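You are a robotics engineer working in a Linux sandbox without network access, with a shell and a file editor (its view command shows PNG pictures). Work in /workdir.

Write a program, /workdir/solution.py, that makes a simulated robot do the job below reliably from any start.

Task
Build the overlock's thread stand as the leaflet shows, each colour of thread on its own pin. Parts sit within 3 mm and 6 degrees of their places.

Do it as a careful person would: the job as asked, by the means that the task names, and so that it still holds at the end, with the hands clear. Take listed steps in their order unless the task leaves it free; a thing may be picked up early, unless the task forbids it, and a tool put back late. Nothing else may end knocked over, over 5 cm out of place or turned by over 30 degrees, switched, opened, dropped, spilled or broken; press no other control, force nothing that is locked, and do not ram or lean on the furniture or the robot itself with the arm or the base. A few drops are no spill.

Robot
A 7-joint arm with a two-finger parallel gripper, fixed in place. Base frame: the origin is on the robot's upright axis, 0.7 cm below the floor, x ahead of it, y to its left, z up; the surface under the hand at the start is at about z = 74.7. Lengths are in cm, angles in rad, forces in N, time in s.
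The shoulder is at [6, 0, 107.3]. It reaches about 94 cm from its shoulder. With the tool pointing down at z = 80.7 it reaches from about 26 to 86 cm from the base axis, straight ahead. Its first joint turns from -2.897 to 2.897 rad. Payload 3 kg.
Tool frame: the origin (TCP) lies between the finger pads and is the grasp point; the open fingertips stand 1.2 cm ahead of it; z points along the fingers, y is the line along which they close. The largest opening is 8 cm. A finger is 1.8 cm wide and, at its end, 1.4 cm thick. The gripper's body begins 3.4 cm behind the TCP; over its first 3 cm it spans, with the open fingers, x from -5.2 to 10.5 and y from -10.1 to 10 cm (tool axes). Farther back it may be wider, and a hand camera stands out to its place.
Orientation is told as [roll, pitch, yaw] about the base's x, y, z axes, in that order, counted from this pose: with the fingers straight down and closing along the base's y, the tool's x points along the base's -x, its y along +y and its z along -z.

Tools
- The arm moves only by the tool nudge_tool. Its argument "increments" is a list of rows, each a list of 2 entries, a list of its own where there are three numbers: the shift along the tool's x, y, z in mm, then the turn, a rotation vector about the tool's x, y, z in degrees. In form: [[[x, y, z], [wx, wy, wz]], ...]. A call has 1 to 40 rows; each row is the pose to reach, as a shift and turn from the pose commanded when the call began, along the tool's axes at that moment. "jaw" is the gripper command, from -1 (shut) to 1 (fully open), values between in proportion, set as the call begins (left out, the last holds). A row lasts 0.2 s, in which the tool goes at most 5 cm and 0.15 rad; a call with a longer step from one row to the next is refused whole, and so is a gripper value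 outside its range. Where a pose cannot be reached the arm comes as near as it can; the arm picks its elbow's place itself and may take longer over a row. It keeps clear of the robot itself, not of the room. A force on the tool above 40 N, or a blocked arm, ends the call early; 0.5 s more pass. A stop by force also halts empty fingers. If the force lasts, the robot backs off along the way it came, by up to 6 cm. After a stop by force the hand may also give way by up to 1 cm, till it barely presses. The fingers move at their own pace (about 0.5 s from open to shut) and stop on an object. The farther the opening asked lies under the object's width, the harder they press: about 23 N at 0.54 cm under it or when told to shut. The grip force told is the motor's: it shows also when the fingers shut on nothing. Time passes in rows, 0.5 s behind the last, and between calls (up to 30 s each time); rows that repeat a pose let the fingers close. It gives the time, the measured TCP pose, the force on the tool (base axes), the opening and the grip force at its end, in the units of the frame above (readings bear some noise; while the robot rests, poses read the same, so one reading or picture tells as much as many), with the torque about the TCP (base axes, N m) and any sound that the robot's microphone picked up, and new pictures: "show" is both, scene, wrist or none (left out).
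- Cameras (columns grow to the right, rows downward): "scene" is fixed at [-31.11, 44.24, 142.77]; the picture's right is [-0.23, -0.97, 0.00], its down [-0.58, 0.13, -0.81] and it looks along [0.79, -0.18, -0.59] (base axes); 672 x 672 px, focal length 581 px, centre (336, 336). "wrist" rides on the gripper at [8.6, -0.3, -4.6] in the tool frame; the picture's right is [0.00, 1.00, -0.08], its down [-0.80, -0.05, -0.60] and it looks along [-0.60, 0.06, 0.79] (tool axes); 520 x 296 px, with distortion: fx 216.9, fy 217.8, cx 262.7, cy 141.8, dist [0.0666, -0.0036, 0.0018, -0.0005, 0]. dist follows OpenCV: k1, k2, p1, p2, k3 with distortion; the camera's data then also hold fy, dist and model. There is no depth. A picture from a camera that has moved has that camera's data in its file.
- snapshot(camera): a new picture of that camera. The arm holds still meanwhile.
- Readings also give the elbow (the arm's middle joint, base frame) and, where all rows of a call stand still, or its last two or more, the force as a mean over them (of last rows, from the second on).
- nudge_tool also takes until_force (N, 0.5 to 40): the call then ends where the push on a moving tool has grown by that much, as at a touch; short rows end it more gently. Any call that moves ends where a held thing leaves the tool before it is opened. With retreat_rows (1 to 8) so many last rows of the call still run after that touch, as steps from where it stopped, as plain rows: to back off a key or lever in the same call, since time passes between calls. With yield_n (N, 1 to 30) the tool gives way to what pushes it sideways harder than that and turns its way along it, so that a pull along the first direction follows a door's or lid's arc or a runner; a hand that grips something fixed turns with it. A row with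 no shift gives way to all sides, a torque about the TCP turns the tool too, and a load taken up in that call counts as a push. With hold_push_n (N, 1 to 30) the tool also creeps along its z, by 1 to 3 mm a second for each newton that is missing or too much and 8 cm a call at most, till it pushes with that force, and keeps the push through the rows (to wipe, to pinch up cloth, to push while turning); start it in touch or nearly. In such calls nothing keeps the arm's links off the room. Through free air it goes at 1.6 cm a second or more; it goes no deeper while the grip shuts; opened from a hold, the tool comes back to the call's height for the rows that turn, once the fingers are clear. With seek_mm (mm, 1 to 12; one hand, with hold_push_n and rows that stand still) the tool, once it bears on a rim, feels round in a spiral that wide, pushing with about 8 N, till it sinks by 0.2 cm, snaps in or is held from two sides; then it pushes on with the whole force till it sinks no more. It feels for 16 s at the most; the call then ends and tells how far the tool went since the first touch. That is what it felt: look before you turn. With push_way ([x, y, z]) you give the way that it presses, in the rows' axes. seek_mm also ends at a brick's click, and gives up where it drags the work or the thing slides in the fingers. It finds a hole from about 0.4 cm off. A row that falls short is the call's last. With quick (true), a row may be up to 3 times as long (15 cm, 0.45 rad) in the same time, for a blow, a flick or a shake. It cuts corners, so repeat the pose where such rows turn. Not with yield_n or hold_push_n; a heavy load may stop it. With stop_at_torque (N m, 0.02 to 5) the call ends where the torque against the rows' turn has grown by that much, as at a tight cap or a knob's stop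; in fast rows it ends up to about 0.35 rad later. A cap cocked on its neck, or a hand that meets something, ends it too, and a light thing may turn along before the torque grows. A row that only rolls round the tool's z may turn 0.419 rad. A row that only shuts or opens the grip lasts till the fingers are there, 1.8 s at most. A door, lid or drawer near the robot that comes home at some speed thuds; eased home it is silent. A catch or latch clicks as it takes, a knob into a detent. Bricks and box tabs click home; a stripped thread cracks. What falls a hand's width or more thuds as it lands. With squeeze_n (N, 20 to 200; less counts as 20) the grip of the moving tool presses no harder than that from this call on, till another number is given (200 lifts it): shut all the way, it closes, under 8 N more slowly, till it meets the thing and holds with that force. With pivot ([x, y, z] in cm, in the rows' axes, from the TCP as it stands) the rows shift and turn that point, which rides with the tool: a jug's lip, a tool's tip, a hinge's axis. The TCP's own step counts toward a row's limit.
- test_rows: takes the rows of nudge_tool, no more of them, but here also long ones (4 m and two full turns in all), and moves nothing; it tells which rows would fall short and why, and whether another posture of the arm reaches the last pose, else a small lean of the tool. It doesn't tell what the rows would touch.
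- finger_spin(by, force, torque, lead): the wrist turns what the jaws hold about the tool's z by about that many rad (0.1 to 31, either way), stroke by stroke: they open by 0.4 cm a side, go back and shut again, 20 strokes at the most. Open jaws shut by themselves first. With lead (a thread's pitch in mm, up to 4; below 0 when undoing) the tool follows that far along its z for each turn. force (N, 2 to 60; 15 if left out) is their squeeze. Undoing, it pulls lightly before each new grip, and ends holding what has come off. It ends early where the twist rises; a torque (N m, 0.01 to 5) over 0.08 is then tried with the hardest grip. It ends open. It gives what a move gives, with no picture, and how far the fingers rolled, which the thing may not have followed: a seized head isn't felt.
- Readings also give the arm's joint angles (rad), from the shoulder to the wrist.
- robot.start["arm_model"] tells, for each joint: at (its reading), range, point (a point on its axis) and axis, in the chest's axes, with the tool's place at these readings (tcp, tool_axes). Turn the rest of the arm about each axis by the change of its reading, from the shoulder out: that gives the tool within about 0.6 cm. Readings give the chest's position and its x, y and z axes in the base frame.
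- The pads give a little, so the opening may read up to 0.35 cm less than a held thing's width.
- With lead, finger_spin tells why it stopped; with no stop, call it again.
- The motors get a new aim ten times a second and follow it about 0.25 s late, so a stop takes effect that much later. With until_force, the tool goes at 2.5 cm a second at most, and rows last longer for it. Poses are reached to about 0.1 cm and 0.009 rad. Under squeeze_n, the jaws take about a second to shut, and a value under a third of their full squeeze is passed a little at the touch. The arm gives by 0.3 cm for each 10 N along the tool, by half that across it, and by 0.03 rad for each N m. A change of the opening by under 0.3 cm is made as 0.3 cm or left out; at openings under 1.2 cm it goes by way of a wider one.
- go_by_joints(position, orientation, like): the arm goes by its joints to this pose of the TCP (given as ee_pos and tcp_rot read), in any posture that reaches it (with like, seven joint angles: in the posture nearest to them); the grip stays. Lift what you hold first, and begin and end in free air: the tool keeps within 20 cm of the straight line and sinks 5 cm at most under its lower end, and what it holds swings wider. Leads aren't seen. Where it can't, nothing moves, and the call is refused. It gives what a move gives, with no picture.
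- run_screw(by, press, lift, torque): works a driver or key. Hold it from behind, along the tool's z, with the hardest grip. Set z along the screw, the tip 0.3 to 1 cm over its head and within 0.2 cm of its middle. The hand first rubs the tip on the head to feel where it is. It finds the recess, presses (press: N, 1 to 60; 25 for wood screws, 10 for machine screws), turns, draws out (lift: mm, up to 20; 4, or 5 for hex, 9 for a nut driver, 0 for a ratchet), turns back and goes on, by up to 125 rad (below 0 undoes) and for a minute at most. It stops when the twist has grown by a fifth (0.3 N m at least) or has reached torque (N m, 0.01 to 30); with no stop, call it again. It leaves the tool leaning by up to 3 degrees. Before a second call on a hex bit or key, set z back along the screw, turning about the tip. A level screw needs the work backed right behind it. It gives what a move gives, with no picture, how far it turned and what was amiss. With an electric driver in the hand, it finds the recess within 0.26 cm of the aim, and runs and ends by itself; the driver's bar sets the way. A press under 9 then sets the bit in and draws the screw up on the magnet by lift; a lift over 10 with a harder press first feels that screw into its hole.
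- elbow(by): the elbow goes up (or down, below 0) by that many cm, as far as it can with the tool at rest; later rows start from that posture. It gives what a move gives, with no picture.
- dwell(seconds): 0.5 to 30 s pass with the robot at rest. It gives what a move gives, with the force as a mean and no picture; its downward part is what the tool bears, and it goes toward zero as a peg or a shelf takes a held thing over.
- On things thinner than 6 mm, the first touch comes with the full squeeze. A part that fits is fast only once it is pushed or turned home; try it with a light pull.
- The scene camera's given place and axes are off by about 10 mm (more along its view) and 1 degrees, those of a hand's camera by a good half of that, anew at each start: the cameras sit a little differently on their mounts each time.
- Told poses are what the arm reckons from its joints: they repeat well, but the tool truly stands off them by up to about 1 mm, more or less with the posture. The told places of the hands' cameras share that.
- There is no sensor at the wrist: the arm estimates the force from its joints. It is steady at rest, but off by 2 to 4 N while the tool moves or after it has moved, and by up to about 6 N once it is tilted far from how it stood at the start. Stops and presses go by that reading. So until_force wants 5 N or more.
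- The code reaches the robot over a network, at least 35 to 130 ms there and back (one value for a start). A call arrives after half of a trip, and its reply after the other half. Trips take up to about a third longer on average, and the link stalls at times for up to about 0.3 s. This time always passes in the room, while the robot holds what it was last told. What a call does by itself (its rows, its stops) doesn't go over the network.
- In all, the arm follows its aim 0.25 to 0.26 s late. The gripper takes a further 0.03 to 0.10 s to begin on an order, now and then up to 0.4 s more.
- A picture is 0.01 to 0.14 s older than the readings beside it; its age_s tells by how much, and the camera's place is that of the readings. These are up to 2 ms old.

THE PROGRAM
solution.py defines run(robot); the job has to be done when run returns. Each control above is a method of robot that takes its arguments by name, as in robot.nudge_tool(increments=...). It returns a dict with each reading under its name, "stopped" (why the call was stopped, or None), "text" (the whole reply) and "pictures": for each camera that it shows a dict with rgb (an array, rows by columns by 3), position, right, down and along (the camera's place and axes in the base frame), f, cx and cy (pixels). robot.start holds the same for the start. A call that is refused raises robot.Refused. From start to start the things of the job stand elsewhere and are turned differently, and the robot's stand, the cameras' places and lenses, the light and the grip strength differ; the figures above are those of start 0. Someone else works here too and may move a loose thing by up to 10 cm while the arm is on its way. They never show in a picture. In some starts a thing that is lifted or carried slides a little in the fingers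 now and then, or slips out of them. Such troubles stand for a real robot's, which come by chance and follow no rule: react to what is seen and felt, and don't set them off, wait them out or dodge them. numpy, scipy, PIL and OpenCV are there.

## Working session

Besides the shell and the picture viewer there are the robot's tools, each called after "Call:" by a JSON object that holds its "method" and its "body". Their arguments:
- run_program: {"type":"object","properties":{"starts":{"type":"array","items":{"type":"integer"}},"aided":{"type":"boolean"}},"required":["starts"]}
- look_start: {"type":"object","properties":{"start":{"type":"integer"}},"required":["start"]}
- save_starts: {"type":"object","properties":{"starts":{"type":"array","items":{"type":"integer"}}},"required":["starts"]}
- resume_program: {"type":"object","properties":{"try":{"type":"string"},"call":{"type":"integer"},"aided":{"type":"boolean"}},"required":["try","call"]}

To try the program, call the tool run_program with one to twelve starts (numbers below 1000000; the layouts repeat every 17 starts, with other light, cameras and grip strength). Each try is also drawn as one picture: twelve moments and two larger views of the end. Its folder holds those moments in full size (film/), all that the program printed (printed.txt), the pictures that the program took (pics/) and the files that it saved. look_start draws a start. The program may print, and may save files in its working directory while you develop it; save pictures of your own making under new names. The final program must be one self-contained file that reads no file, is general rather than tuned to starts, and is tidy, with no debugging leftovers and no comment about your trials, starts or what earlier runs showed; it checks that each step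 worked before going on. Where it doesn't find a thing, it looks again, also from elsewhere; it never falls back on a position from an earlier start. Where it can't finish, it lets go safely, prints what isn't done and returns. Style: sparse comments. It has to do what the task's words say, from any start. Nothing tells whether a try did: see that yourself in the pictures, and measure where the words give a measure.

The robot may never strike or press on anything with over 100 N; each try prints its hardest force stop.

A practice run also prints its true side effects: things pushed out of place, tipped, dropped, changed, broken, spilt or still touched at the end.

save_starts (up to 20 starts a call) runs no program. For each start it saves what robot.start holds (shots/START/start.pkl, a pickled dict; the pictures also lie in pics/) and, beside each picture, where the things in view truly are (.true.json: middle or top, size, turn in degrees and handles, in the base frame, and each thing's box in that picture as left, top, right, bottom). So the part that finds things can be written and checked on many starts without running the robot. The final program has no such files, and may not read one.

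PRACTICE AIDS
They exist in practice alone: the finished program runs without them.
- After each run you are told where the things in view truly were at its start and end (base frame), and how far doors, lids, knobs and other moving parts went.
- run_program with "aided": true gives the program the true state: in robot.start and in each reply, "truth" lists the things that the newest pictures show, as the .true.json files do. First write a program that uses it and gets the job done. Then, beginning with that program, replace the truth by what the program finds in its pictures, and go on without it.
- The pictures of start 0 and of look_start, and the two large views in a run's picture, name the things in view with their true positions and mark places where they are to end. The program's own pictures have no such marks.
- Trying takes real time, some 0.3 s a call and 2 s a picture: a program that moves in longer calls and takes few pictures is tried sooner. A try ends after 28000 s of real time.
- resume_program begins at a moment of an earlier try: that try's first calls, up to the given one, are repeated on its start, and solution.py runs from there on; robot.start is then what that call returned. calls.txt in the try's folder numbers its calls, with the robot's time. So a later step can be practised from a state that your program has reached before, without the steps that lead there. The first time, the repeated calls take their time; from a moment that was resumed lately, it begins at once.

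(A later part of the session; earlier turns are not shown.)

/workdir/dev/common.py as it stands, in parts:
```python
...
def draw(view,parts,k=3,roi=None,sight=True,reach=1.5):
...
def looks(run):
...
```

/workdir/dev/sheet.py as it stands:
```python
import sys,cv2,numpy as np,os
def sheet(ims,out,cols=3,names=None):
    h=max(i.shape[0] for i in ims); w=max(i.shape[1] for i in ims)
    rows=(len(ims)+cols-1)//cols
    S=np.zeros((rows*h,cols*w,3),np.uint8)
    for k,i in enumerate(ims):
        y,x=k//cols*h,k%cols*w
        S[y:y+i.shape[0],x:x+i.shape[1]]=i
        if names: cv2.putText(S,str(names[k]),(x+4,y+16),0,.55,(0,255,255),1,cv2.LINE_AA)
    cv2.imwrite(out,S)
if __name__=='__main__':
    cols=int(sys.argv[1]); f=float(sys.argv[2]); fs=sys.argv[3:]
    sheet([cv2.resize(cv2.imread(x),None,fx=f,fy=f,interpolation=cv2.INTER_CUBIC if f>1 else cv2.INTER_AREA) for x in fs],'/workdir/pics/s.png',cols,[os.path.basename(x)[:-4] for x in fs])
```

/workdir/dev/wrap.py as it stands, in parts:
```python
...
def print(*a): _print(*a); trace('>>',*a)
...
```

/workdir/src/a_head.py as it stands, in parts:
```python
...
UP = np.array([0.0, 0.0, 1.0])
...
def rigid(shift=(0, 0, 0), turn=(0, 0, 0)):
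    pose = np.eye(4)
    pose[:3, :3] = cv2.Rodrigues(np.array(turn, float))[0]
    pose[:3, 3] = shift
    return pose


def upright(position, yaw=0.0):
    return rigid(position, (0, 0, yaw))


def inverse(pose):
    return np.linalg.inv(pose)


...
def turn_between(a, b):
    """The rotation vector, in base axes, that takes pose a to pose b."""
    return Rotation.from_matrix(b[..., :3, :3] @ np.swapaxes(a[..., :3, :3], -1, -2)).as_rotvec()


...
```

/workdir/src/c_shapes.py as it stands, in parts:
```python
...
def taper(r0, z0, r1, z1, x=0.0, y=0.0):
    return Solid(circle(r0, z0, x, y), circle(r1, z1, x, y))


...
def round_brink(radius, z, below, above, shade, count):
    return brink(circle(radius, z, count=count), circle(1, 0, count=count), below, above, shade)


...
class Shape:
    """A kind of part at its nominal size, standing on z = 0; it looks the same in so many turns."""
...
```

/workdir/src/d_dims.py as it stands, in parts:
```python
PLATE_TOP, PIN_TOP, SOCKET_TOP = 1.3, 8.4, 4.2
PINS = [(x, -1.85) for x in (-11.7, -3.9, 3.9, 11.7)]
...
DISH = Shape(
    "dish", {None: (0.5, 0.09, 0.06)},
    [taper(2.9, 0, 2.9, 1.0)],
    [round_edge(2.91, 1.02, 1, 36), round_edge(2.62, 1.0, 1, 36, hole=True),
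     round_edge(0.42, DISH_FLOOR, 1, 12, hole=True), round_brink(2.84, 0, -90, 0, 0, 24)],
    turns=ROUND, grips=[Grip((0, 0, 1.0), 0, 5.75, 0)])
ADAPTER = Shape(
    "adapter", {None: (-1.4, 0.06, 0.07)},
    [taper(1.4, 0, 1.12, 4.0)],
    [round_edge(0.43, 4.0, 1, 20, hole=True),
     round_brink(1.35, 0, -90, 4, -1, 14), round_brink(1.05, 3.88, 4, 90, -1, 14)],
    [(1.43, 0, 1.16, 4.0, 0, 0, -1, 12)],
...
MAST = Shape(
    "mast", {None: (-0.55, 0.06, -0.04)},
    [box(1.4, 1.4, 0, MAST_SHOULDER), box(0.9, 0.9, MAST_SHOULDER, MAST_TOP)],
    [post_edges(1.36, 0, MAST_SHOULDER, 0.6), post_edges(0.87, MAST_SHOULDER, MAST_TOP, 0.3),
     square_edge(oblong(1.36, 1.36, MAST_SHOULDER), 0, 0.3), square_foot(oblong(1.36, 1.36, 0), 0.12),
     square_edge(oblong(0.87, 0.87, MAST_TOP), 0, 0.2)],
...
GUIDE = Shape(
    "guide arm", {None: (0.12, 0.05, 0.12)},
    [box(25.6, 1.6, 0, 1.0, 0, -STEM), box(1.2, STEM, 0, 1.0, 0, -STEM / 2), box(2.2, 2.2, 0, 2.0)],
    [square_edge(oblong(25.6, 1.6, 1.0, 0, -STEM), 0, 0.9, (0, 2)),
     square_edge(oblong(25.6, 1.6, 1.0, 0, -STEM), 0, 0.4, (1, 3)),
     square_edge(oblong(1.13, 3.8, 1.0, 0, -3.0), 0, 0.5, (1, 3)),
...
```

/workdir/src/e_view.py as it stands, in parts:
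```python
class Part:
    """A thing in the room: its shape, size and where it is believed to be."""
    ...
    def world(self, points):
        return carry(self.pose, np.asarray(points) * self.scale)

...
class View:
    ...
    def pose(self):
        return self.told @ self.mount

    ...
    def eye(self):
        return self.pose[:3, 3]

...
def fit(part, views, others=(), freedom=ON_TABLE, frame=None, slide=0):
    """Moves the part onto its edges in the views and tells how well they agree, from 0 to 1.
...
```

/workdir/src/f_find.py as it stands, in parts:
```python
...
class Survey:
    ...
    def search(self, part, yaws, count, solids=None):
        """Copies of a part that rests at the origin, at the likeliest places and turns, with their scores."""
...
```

View /workdir/pics/s.png

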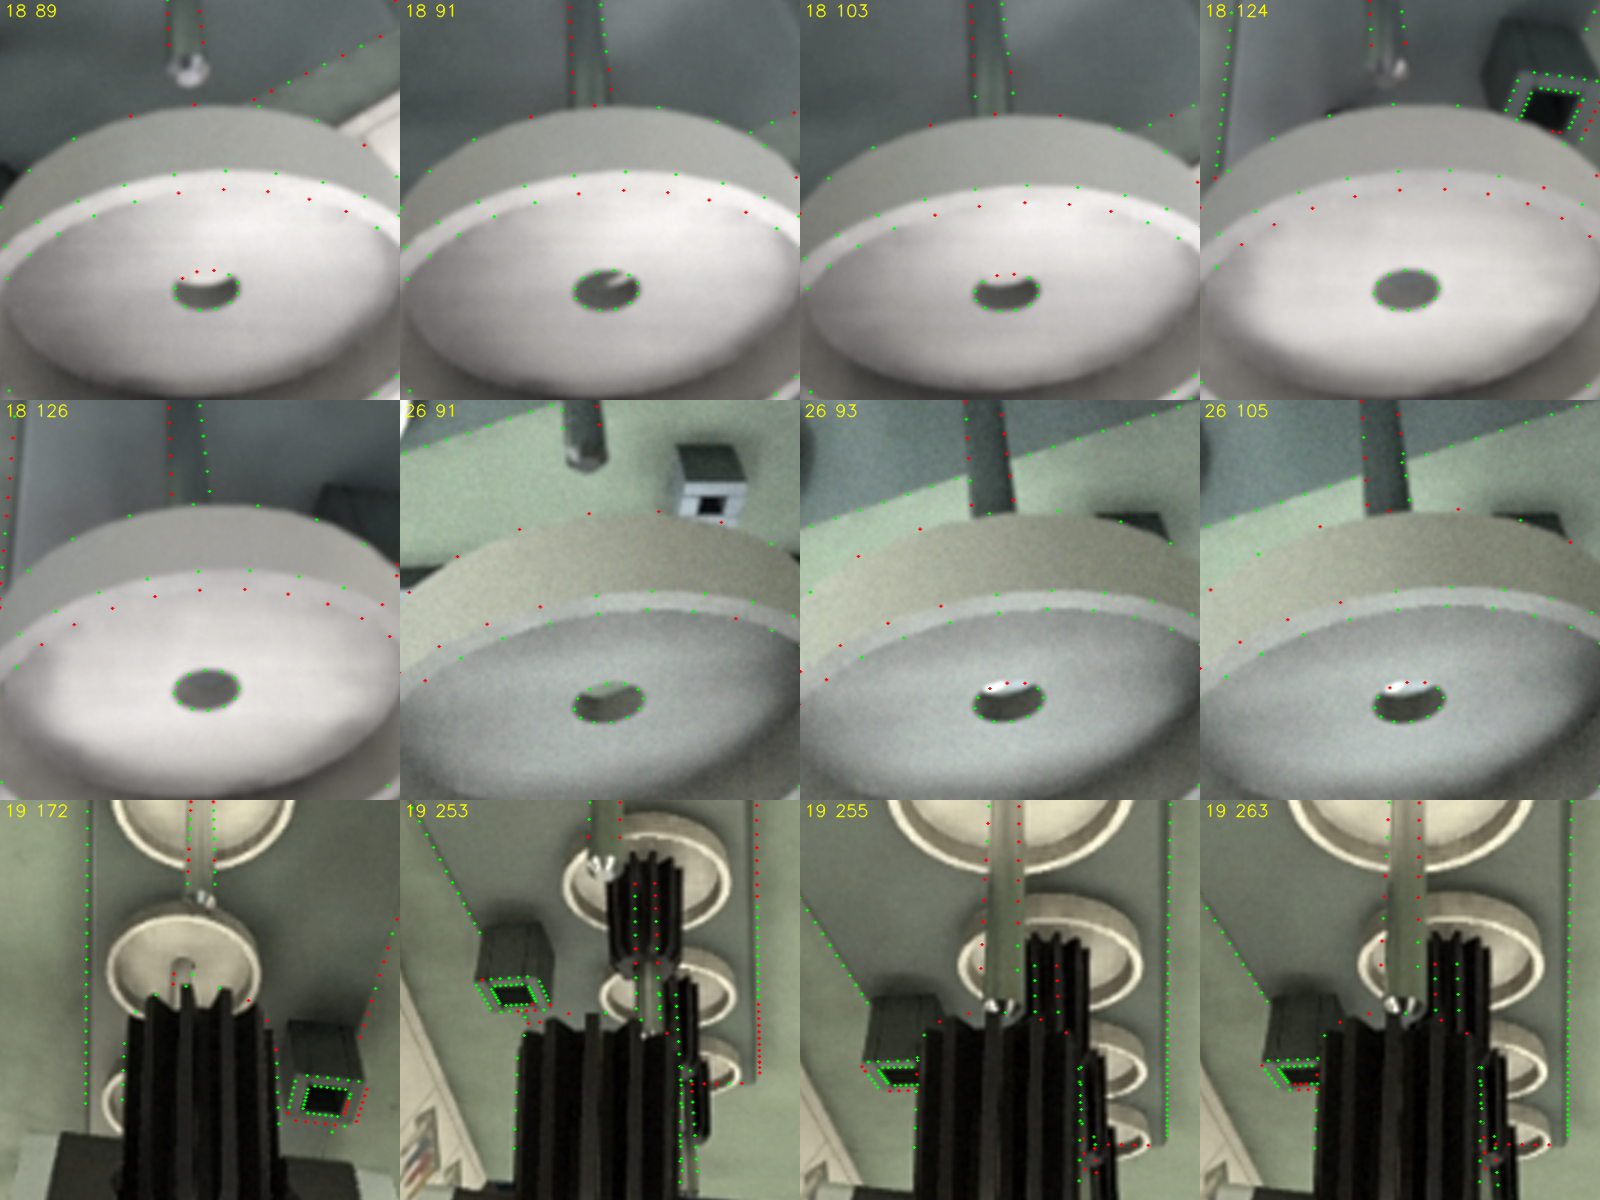

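```bash
cd /workdir/dev; cat > t.py <<'E'
from common import *
import re
PIN=Shape("pin",{None:(0,0,0)},[taper(0.35,0,0.35,PIN_TOP)],[round_brink(0.34,PIN_TOP-0.3,0,45,0,40),round_brink(0.14,PIN_TOP,45,90,0,20)],[(0.35,4,0.35,PIN_TOP-.35,0,0,0,20)])
ims=[];names=[]
for run in sys.argv[1:]:
  ent={int(l.split()[0]):float(re.search(r'enter \D+ (-?[\d.]+)',l)[1]) for l in open(f'/workdir/runs/{run}/log.txt') if ' enter ' in l}
  for k in looks(run):
    if not k.held or k.held.shape not in (DISH,ADAPTER): continue
    pins=k.base.world([(*p,0) for p in PINS]); foot=k.held.pose[:3,3]; p=pins[np.linalg.norm(pins-foot,axis=1).argmin()]
    h=foot[2]-p[2]-PIN_TOP*k.base.scale
    if h>2.5:
        v0=k.view; pin=Part(PIN,upright(p),k.base.scale); c0=fit(pin,[v0],k.mounted,(.12,.12,0,0,0,0,0),slide=3); p0=pin.pose[:3,3].copy()
        ims.append(draw(v0,[pin],5,(pin.world((0,0,PIN_TOP-1)),200))); names.append(f'{run[-2:]} {k.i}')
    elif k.i+1 in ent:
        pin=Part(PIN,upright(p),k.base.scale); c=fit(pin,[v0,k.view],k.mounted,(.12,.12,0,0,0,0,0),slide=3)
        y=k.view.tool[:3,1]; A=np.array([np.cross(UP,y),y])
        print(run[-2:],k.i,k.held,ent[k.i+1],'base',A@(foot-p),'pin0',A@(foot-p0),'pin',A@(foot-pin.pose[:3,3]),round(c,2))
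sheet(ims,'/workdir/pics/s.png',8,names)
E
python t.py 009_start18 009_start26 009_start19
```

```text
18 91 dish 0.68 base [-0.034  0.007] pin0 [ 0.02  -0.014] pin [ 0.023 -0.021] 0.49
18 95 dish 0.74 base [-0.123 -0.027] pin0 [-0.068 -0.048] pin [-0.064 -0.06 ] 0.48
18 99 dish 0.78 base [0.053 0.151] pin0 [0.107 0.13 ] pin [0.109 0.125] 0.5
18 103 dish 0.03 base [ 0.135 -0.014] pin0 [ 0.189 -0.035] pin [ 0.192 -0.04 ] 0.49
18 126 dish 0.69 base [-0.021  0.028] pin0 [-0.086  0.054] pin [-0.094  0.048] 0.43
18 130 dish 0.68 base [-0.139  0.059] pin0 [-0.203  0.086] pin [-0.223  0.073] 0.44
18 134 dish 0.74 base [0.119 0.053] pin0 [0.055 0.079] pin [0.041 0.071] 0.44
18 138 dish -0.04 base [-0.003 -0.064] pin0 [-0.067 -0.038] pin [-0.081 -0.049] 0.45
18 159 dish 0.02 base [ 0.031 -0.077] pin0 [-0.07  -0.081] pin [-0.059 -0.081] 0.5
18 180 dish 0.08 base [ 0.042 -0.018] pin0 [0.074 0.045] pin [0.073 0.04 ] 0.38
18 203 adapter 0.01 base [-0.02  -0.092] pin0 [-0.424 -0.121] pin [-0.43  -0.104] 0.62
18 223 adapter -0.02 base [-0.022 -0.077] pin0 [-0.005 -0.146] pin [-0.009 -0.128] 0.55
18 243 adapter 0.01 base [-0.011  0.008] pin0 [-0.213  0.074] pin [-0.229  0.076] 0.39
18 265 adapter -0.04 base [-0.114  0.051] pin0 [-0.035  0.025] pin [-0.052  0.014] 0.55
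26 71 dish -0.04 base [-0.01  -0.003] pin0 [ 0.08  -0.021] pin [ 0.084 -0.012] 0.6
26 93 dish 0.71 base [-0.007 -0.034] pin0 [ 0.136 -0.054] pin [ 0.126 -0.066] 0.48
26 97 dish 0.78 base [0.099 0.075] pin0 [0.242 0.054] pin [0.235 0.041] 0.49
26 101 dish 0.72 base [ 0.067 -0.109] pin0 [ 0.21  -0.129] pin [ 0.202 -0.126] 0.47
26 105 dish -0.03 base [-0.065  0.059] pin0 [0.078 0.038] pin [0.073 0.028] 0.49
26 127 dish -0.01 base [0.018 0.001] pin0 [-0.156  0.003] pin [-0.157 -0.008] 0.55
26 148 dish 0.0 base [ 0.    -0.024] pin0 [-0.202  0.051] pin [-0.207  0.056] 0.43
26 170 adapter -0.01 base [ 0.004 -0.104] pin0 [ 0.034 -0.077] pin [-0.352 -0.069] 0.64
26 191 adapter 0.02 base [ 0.013 -0.016] pin0 [-0.147 -0.015] pin [-0.16 -0.01] 0.52
26 211 adapter -0.02 base [ 0.05  -0.012] pin0 [0.039 0.029] pin [0.028 0.015] 0.51
26 232 adapter -0.01 base [0.029 0.01 ] pin0 [0.083 0.082] pin [0.084 0.075] 0.56
19 70 dish -0.02 base [0.029 0.058] pin0 [0.112 0.027] pin [0.108 0.023] 0.71
19 91 dish -0.03 base [-0.017 -0.014] pin0 [ 0.018 -0.076] pin [ 0.026 -0.086] 0.57
19 112 dish -0.01 base [ 0.004 -0.003] pin0 [-0.293 -0.001] pin [-0.289 -0.005] 0.76
19 152 dish 0.03 base [-0.005 -0.012] pin0 [ 0.031 -0.093] pin [ 0.017 -0.08 ] 0.53
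19 174 adapter 0.07 base [-0.002  0.06 ] pin0 [0.208 0.075] pin [0.198 0.069] 0.48
19 195 adapter -0.02 base [-0.006  0.005] pin0 [0.177 0.013] pin [0.175 0.034] 0.52
19 216 adapter -0.01 base [0.001 0.075] pin0 [0.083 0.057] pin [0.068 0.029] 0.59
19 255 adapter 0.73 base [0.002 0.078] pin0 [-0.281  0.025] pin [-0.325  0.009] 0.55
19 259 adapter 0.9 base [-0.062 -0.053] pin0 [-0.345 -0.106] pin [-0.431 -0.128] 0.49
19 263 adapter -0.0 base [-0.099  0.09 ] pin0 [-0.382  0.037] pin [-0.338  0.008] 0.47
```

View /workdir/pics/s.png

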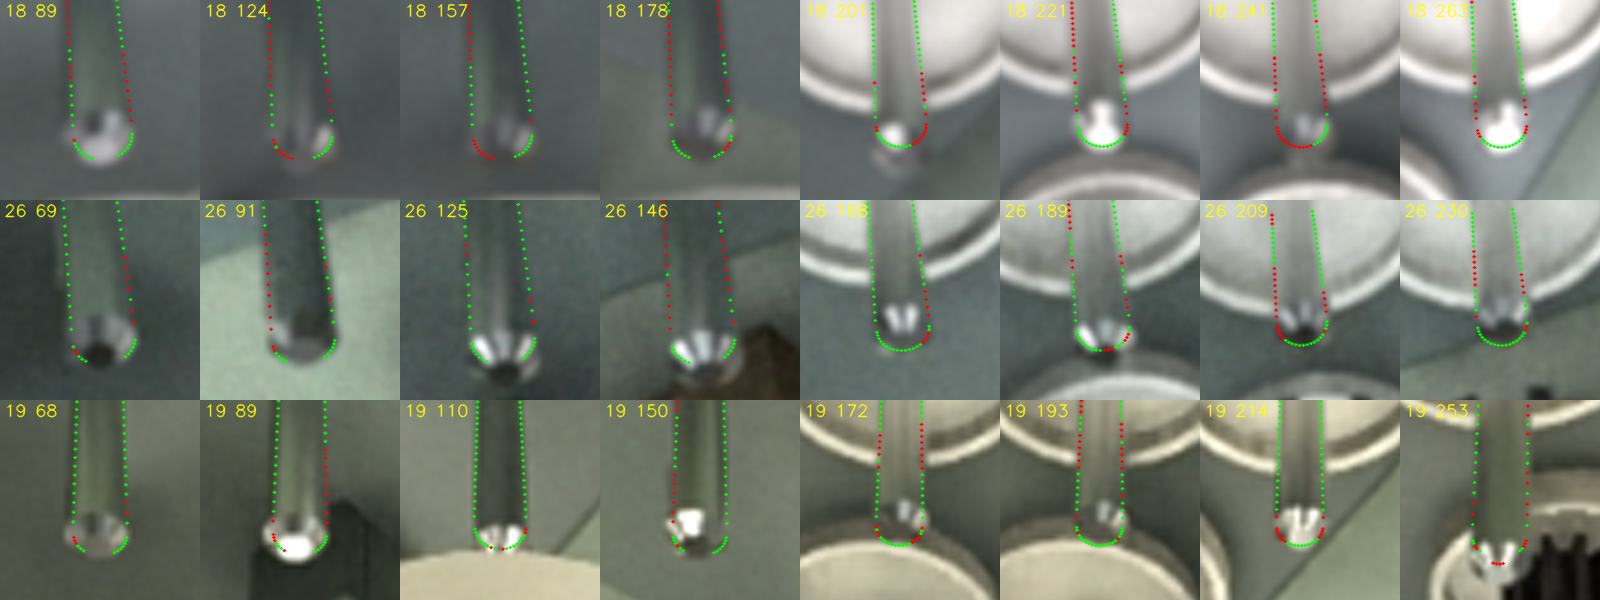

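```bash
cd /workdir/dev; cat > t.py <<'E'
from common import *
ims=[];names=[]
for run,idx in (('009_start18',(69,306,363,384,397)),('009_start26',(380,346)),('009_start19',(405,372,386,388,123,130))):
  for k in looks(run):
    if k.i in idx:
        g=[p for p in k.parts if p.shape is GUIDE]
        if k.i in(380,405):
            g=g[0]; p0=g.pose.copy(); g.pose=g.pose@rigid((0,-.57,-.1),(.07,0,0)); k.view.load=None
            print(fit(g,[k.view],(),(.3,.3,.1,.03,.02,.05,0),g.pose,8),(inverse(p0)@g.pose)[:3,3],turn_between(np.eye(4),inverse(p0)@g.pose))
        if k.i==306: print(k.s['hold'],k.held.scale*7.3)
        ims.append(draw(k.view,[p for p in k.parts if p.shape in (MAST,GUIDE)],1)); names.append(f'{run[-2:]} {k.i}')
        if k.i in (123,130): print([t['centre'] for t in k.o['truth'] if t['name']=='cone dish'])
sheet(ims,'/workdir/pics/s.png',3,names)
E
python t.py
```

```text
[[-0.866  0.5   -0.01   0.05 ]
 [ 0.5    0.866  0.006 -0.043]
 [ 0.012  0.    -1.     8.515]
 [ 0.     0.     0.     1.   ]] 7.898333947136105
0.7224645020197153 [ 0.005 -0.471 -0.071] [ 0.069 -0.001 -0.005]
[[53.4, -26.8, 74.4], [77.4, -10.8, 75.8], [76.9, -3.3, 75.8], [76.3, 4.4, 75.8]]
[[53.3, -18.5, 74.4], [77.4, -10.8, 75.8], [76.9, -3.3, 75.8], [76.3, 4.4, 75.8]]
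0.3021990322708637 [-0.063 -0.658  0.034] [0.084 0.018 0.017]
```

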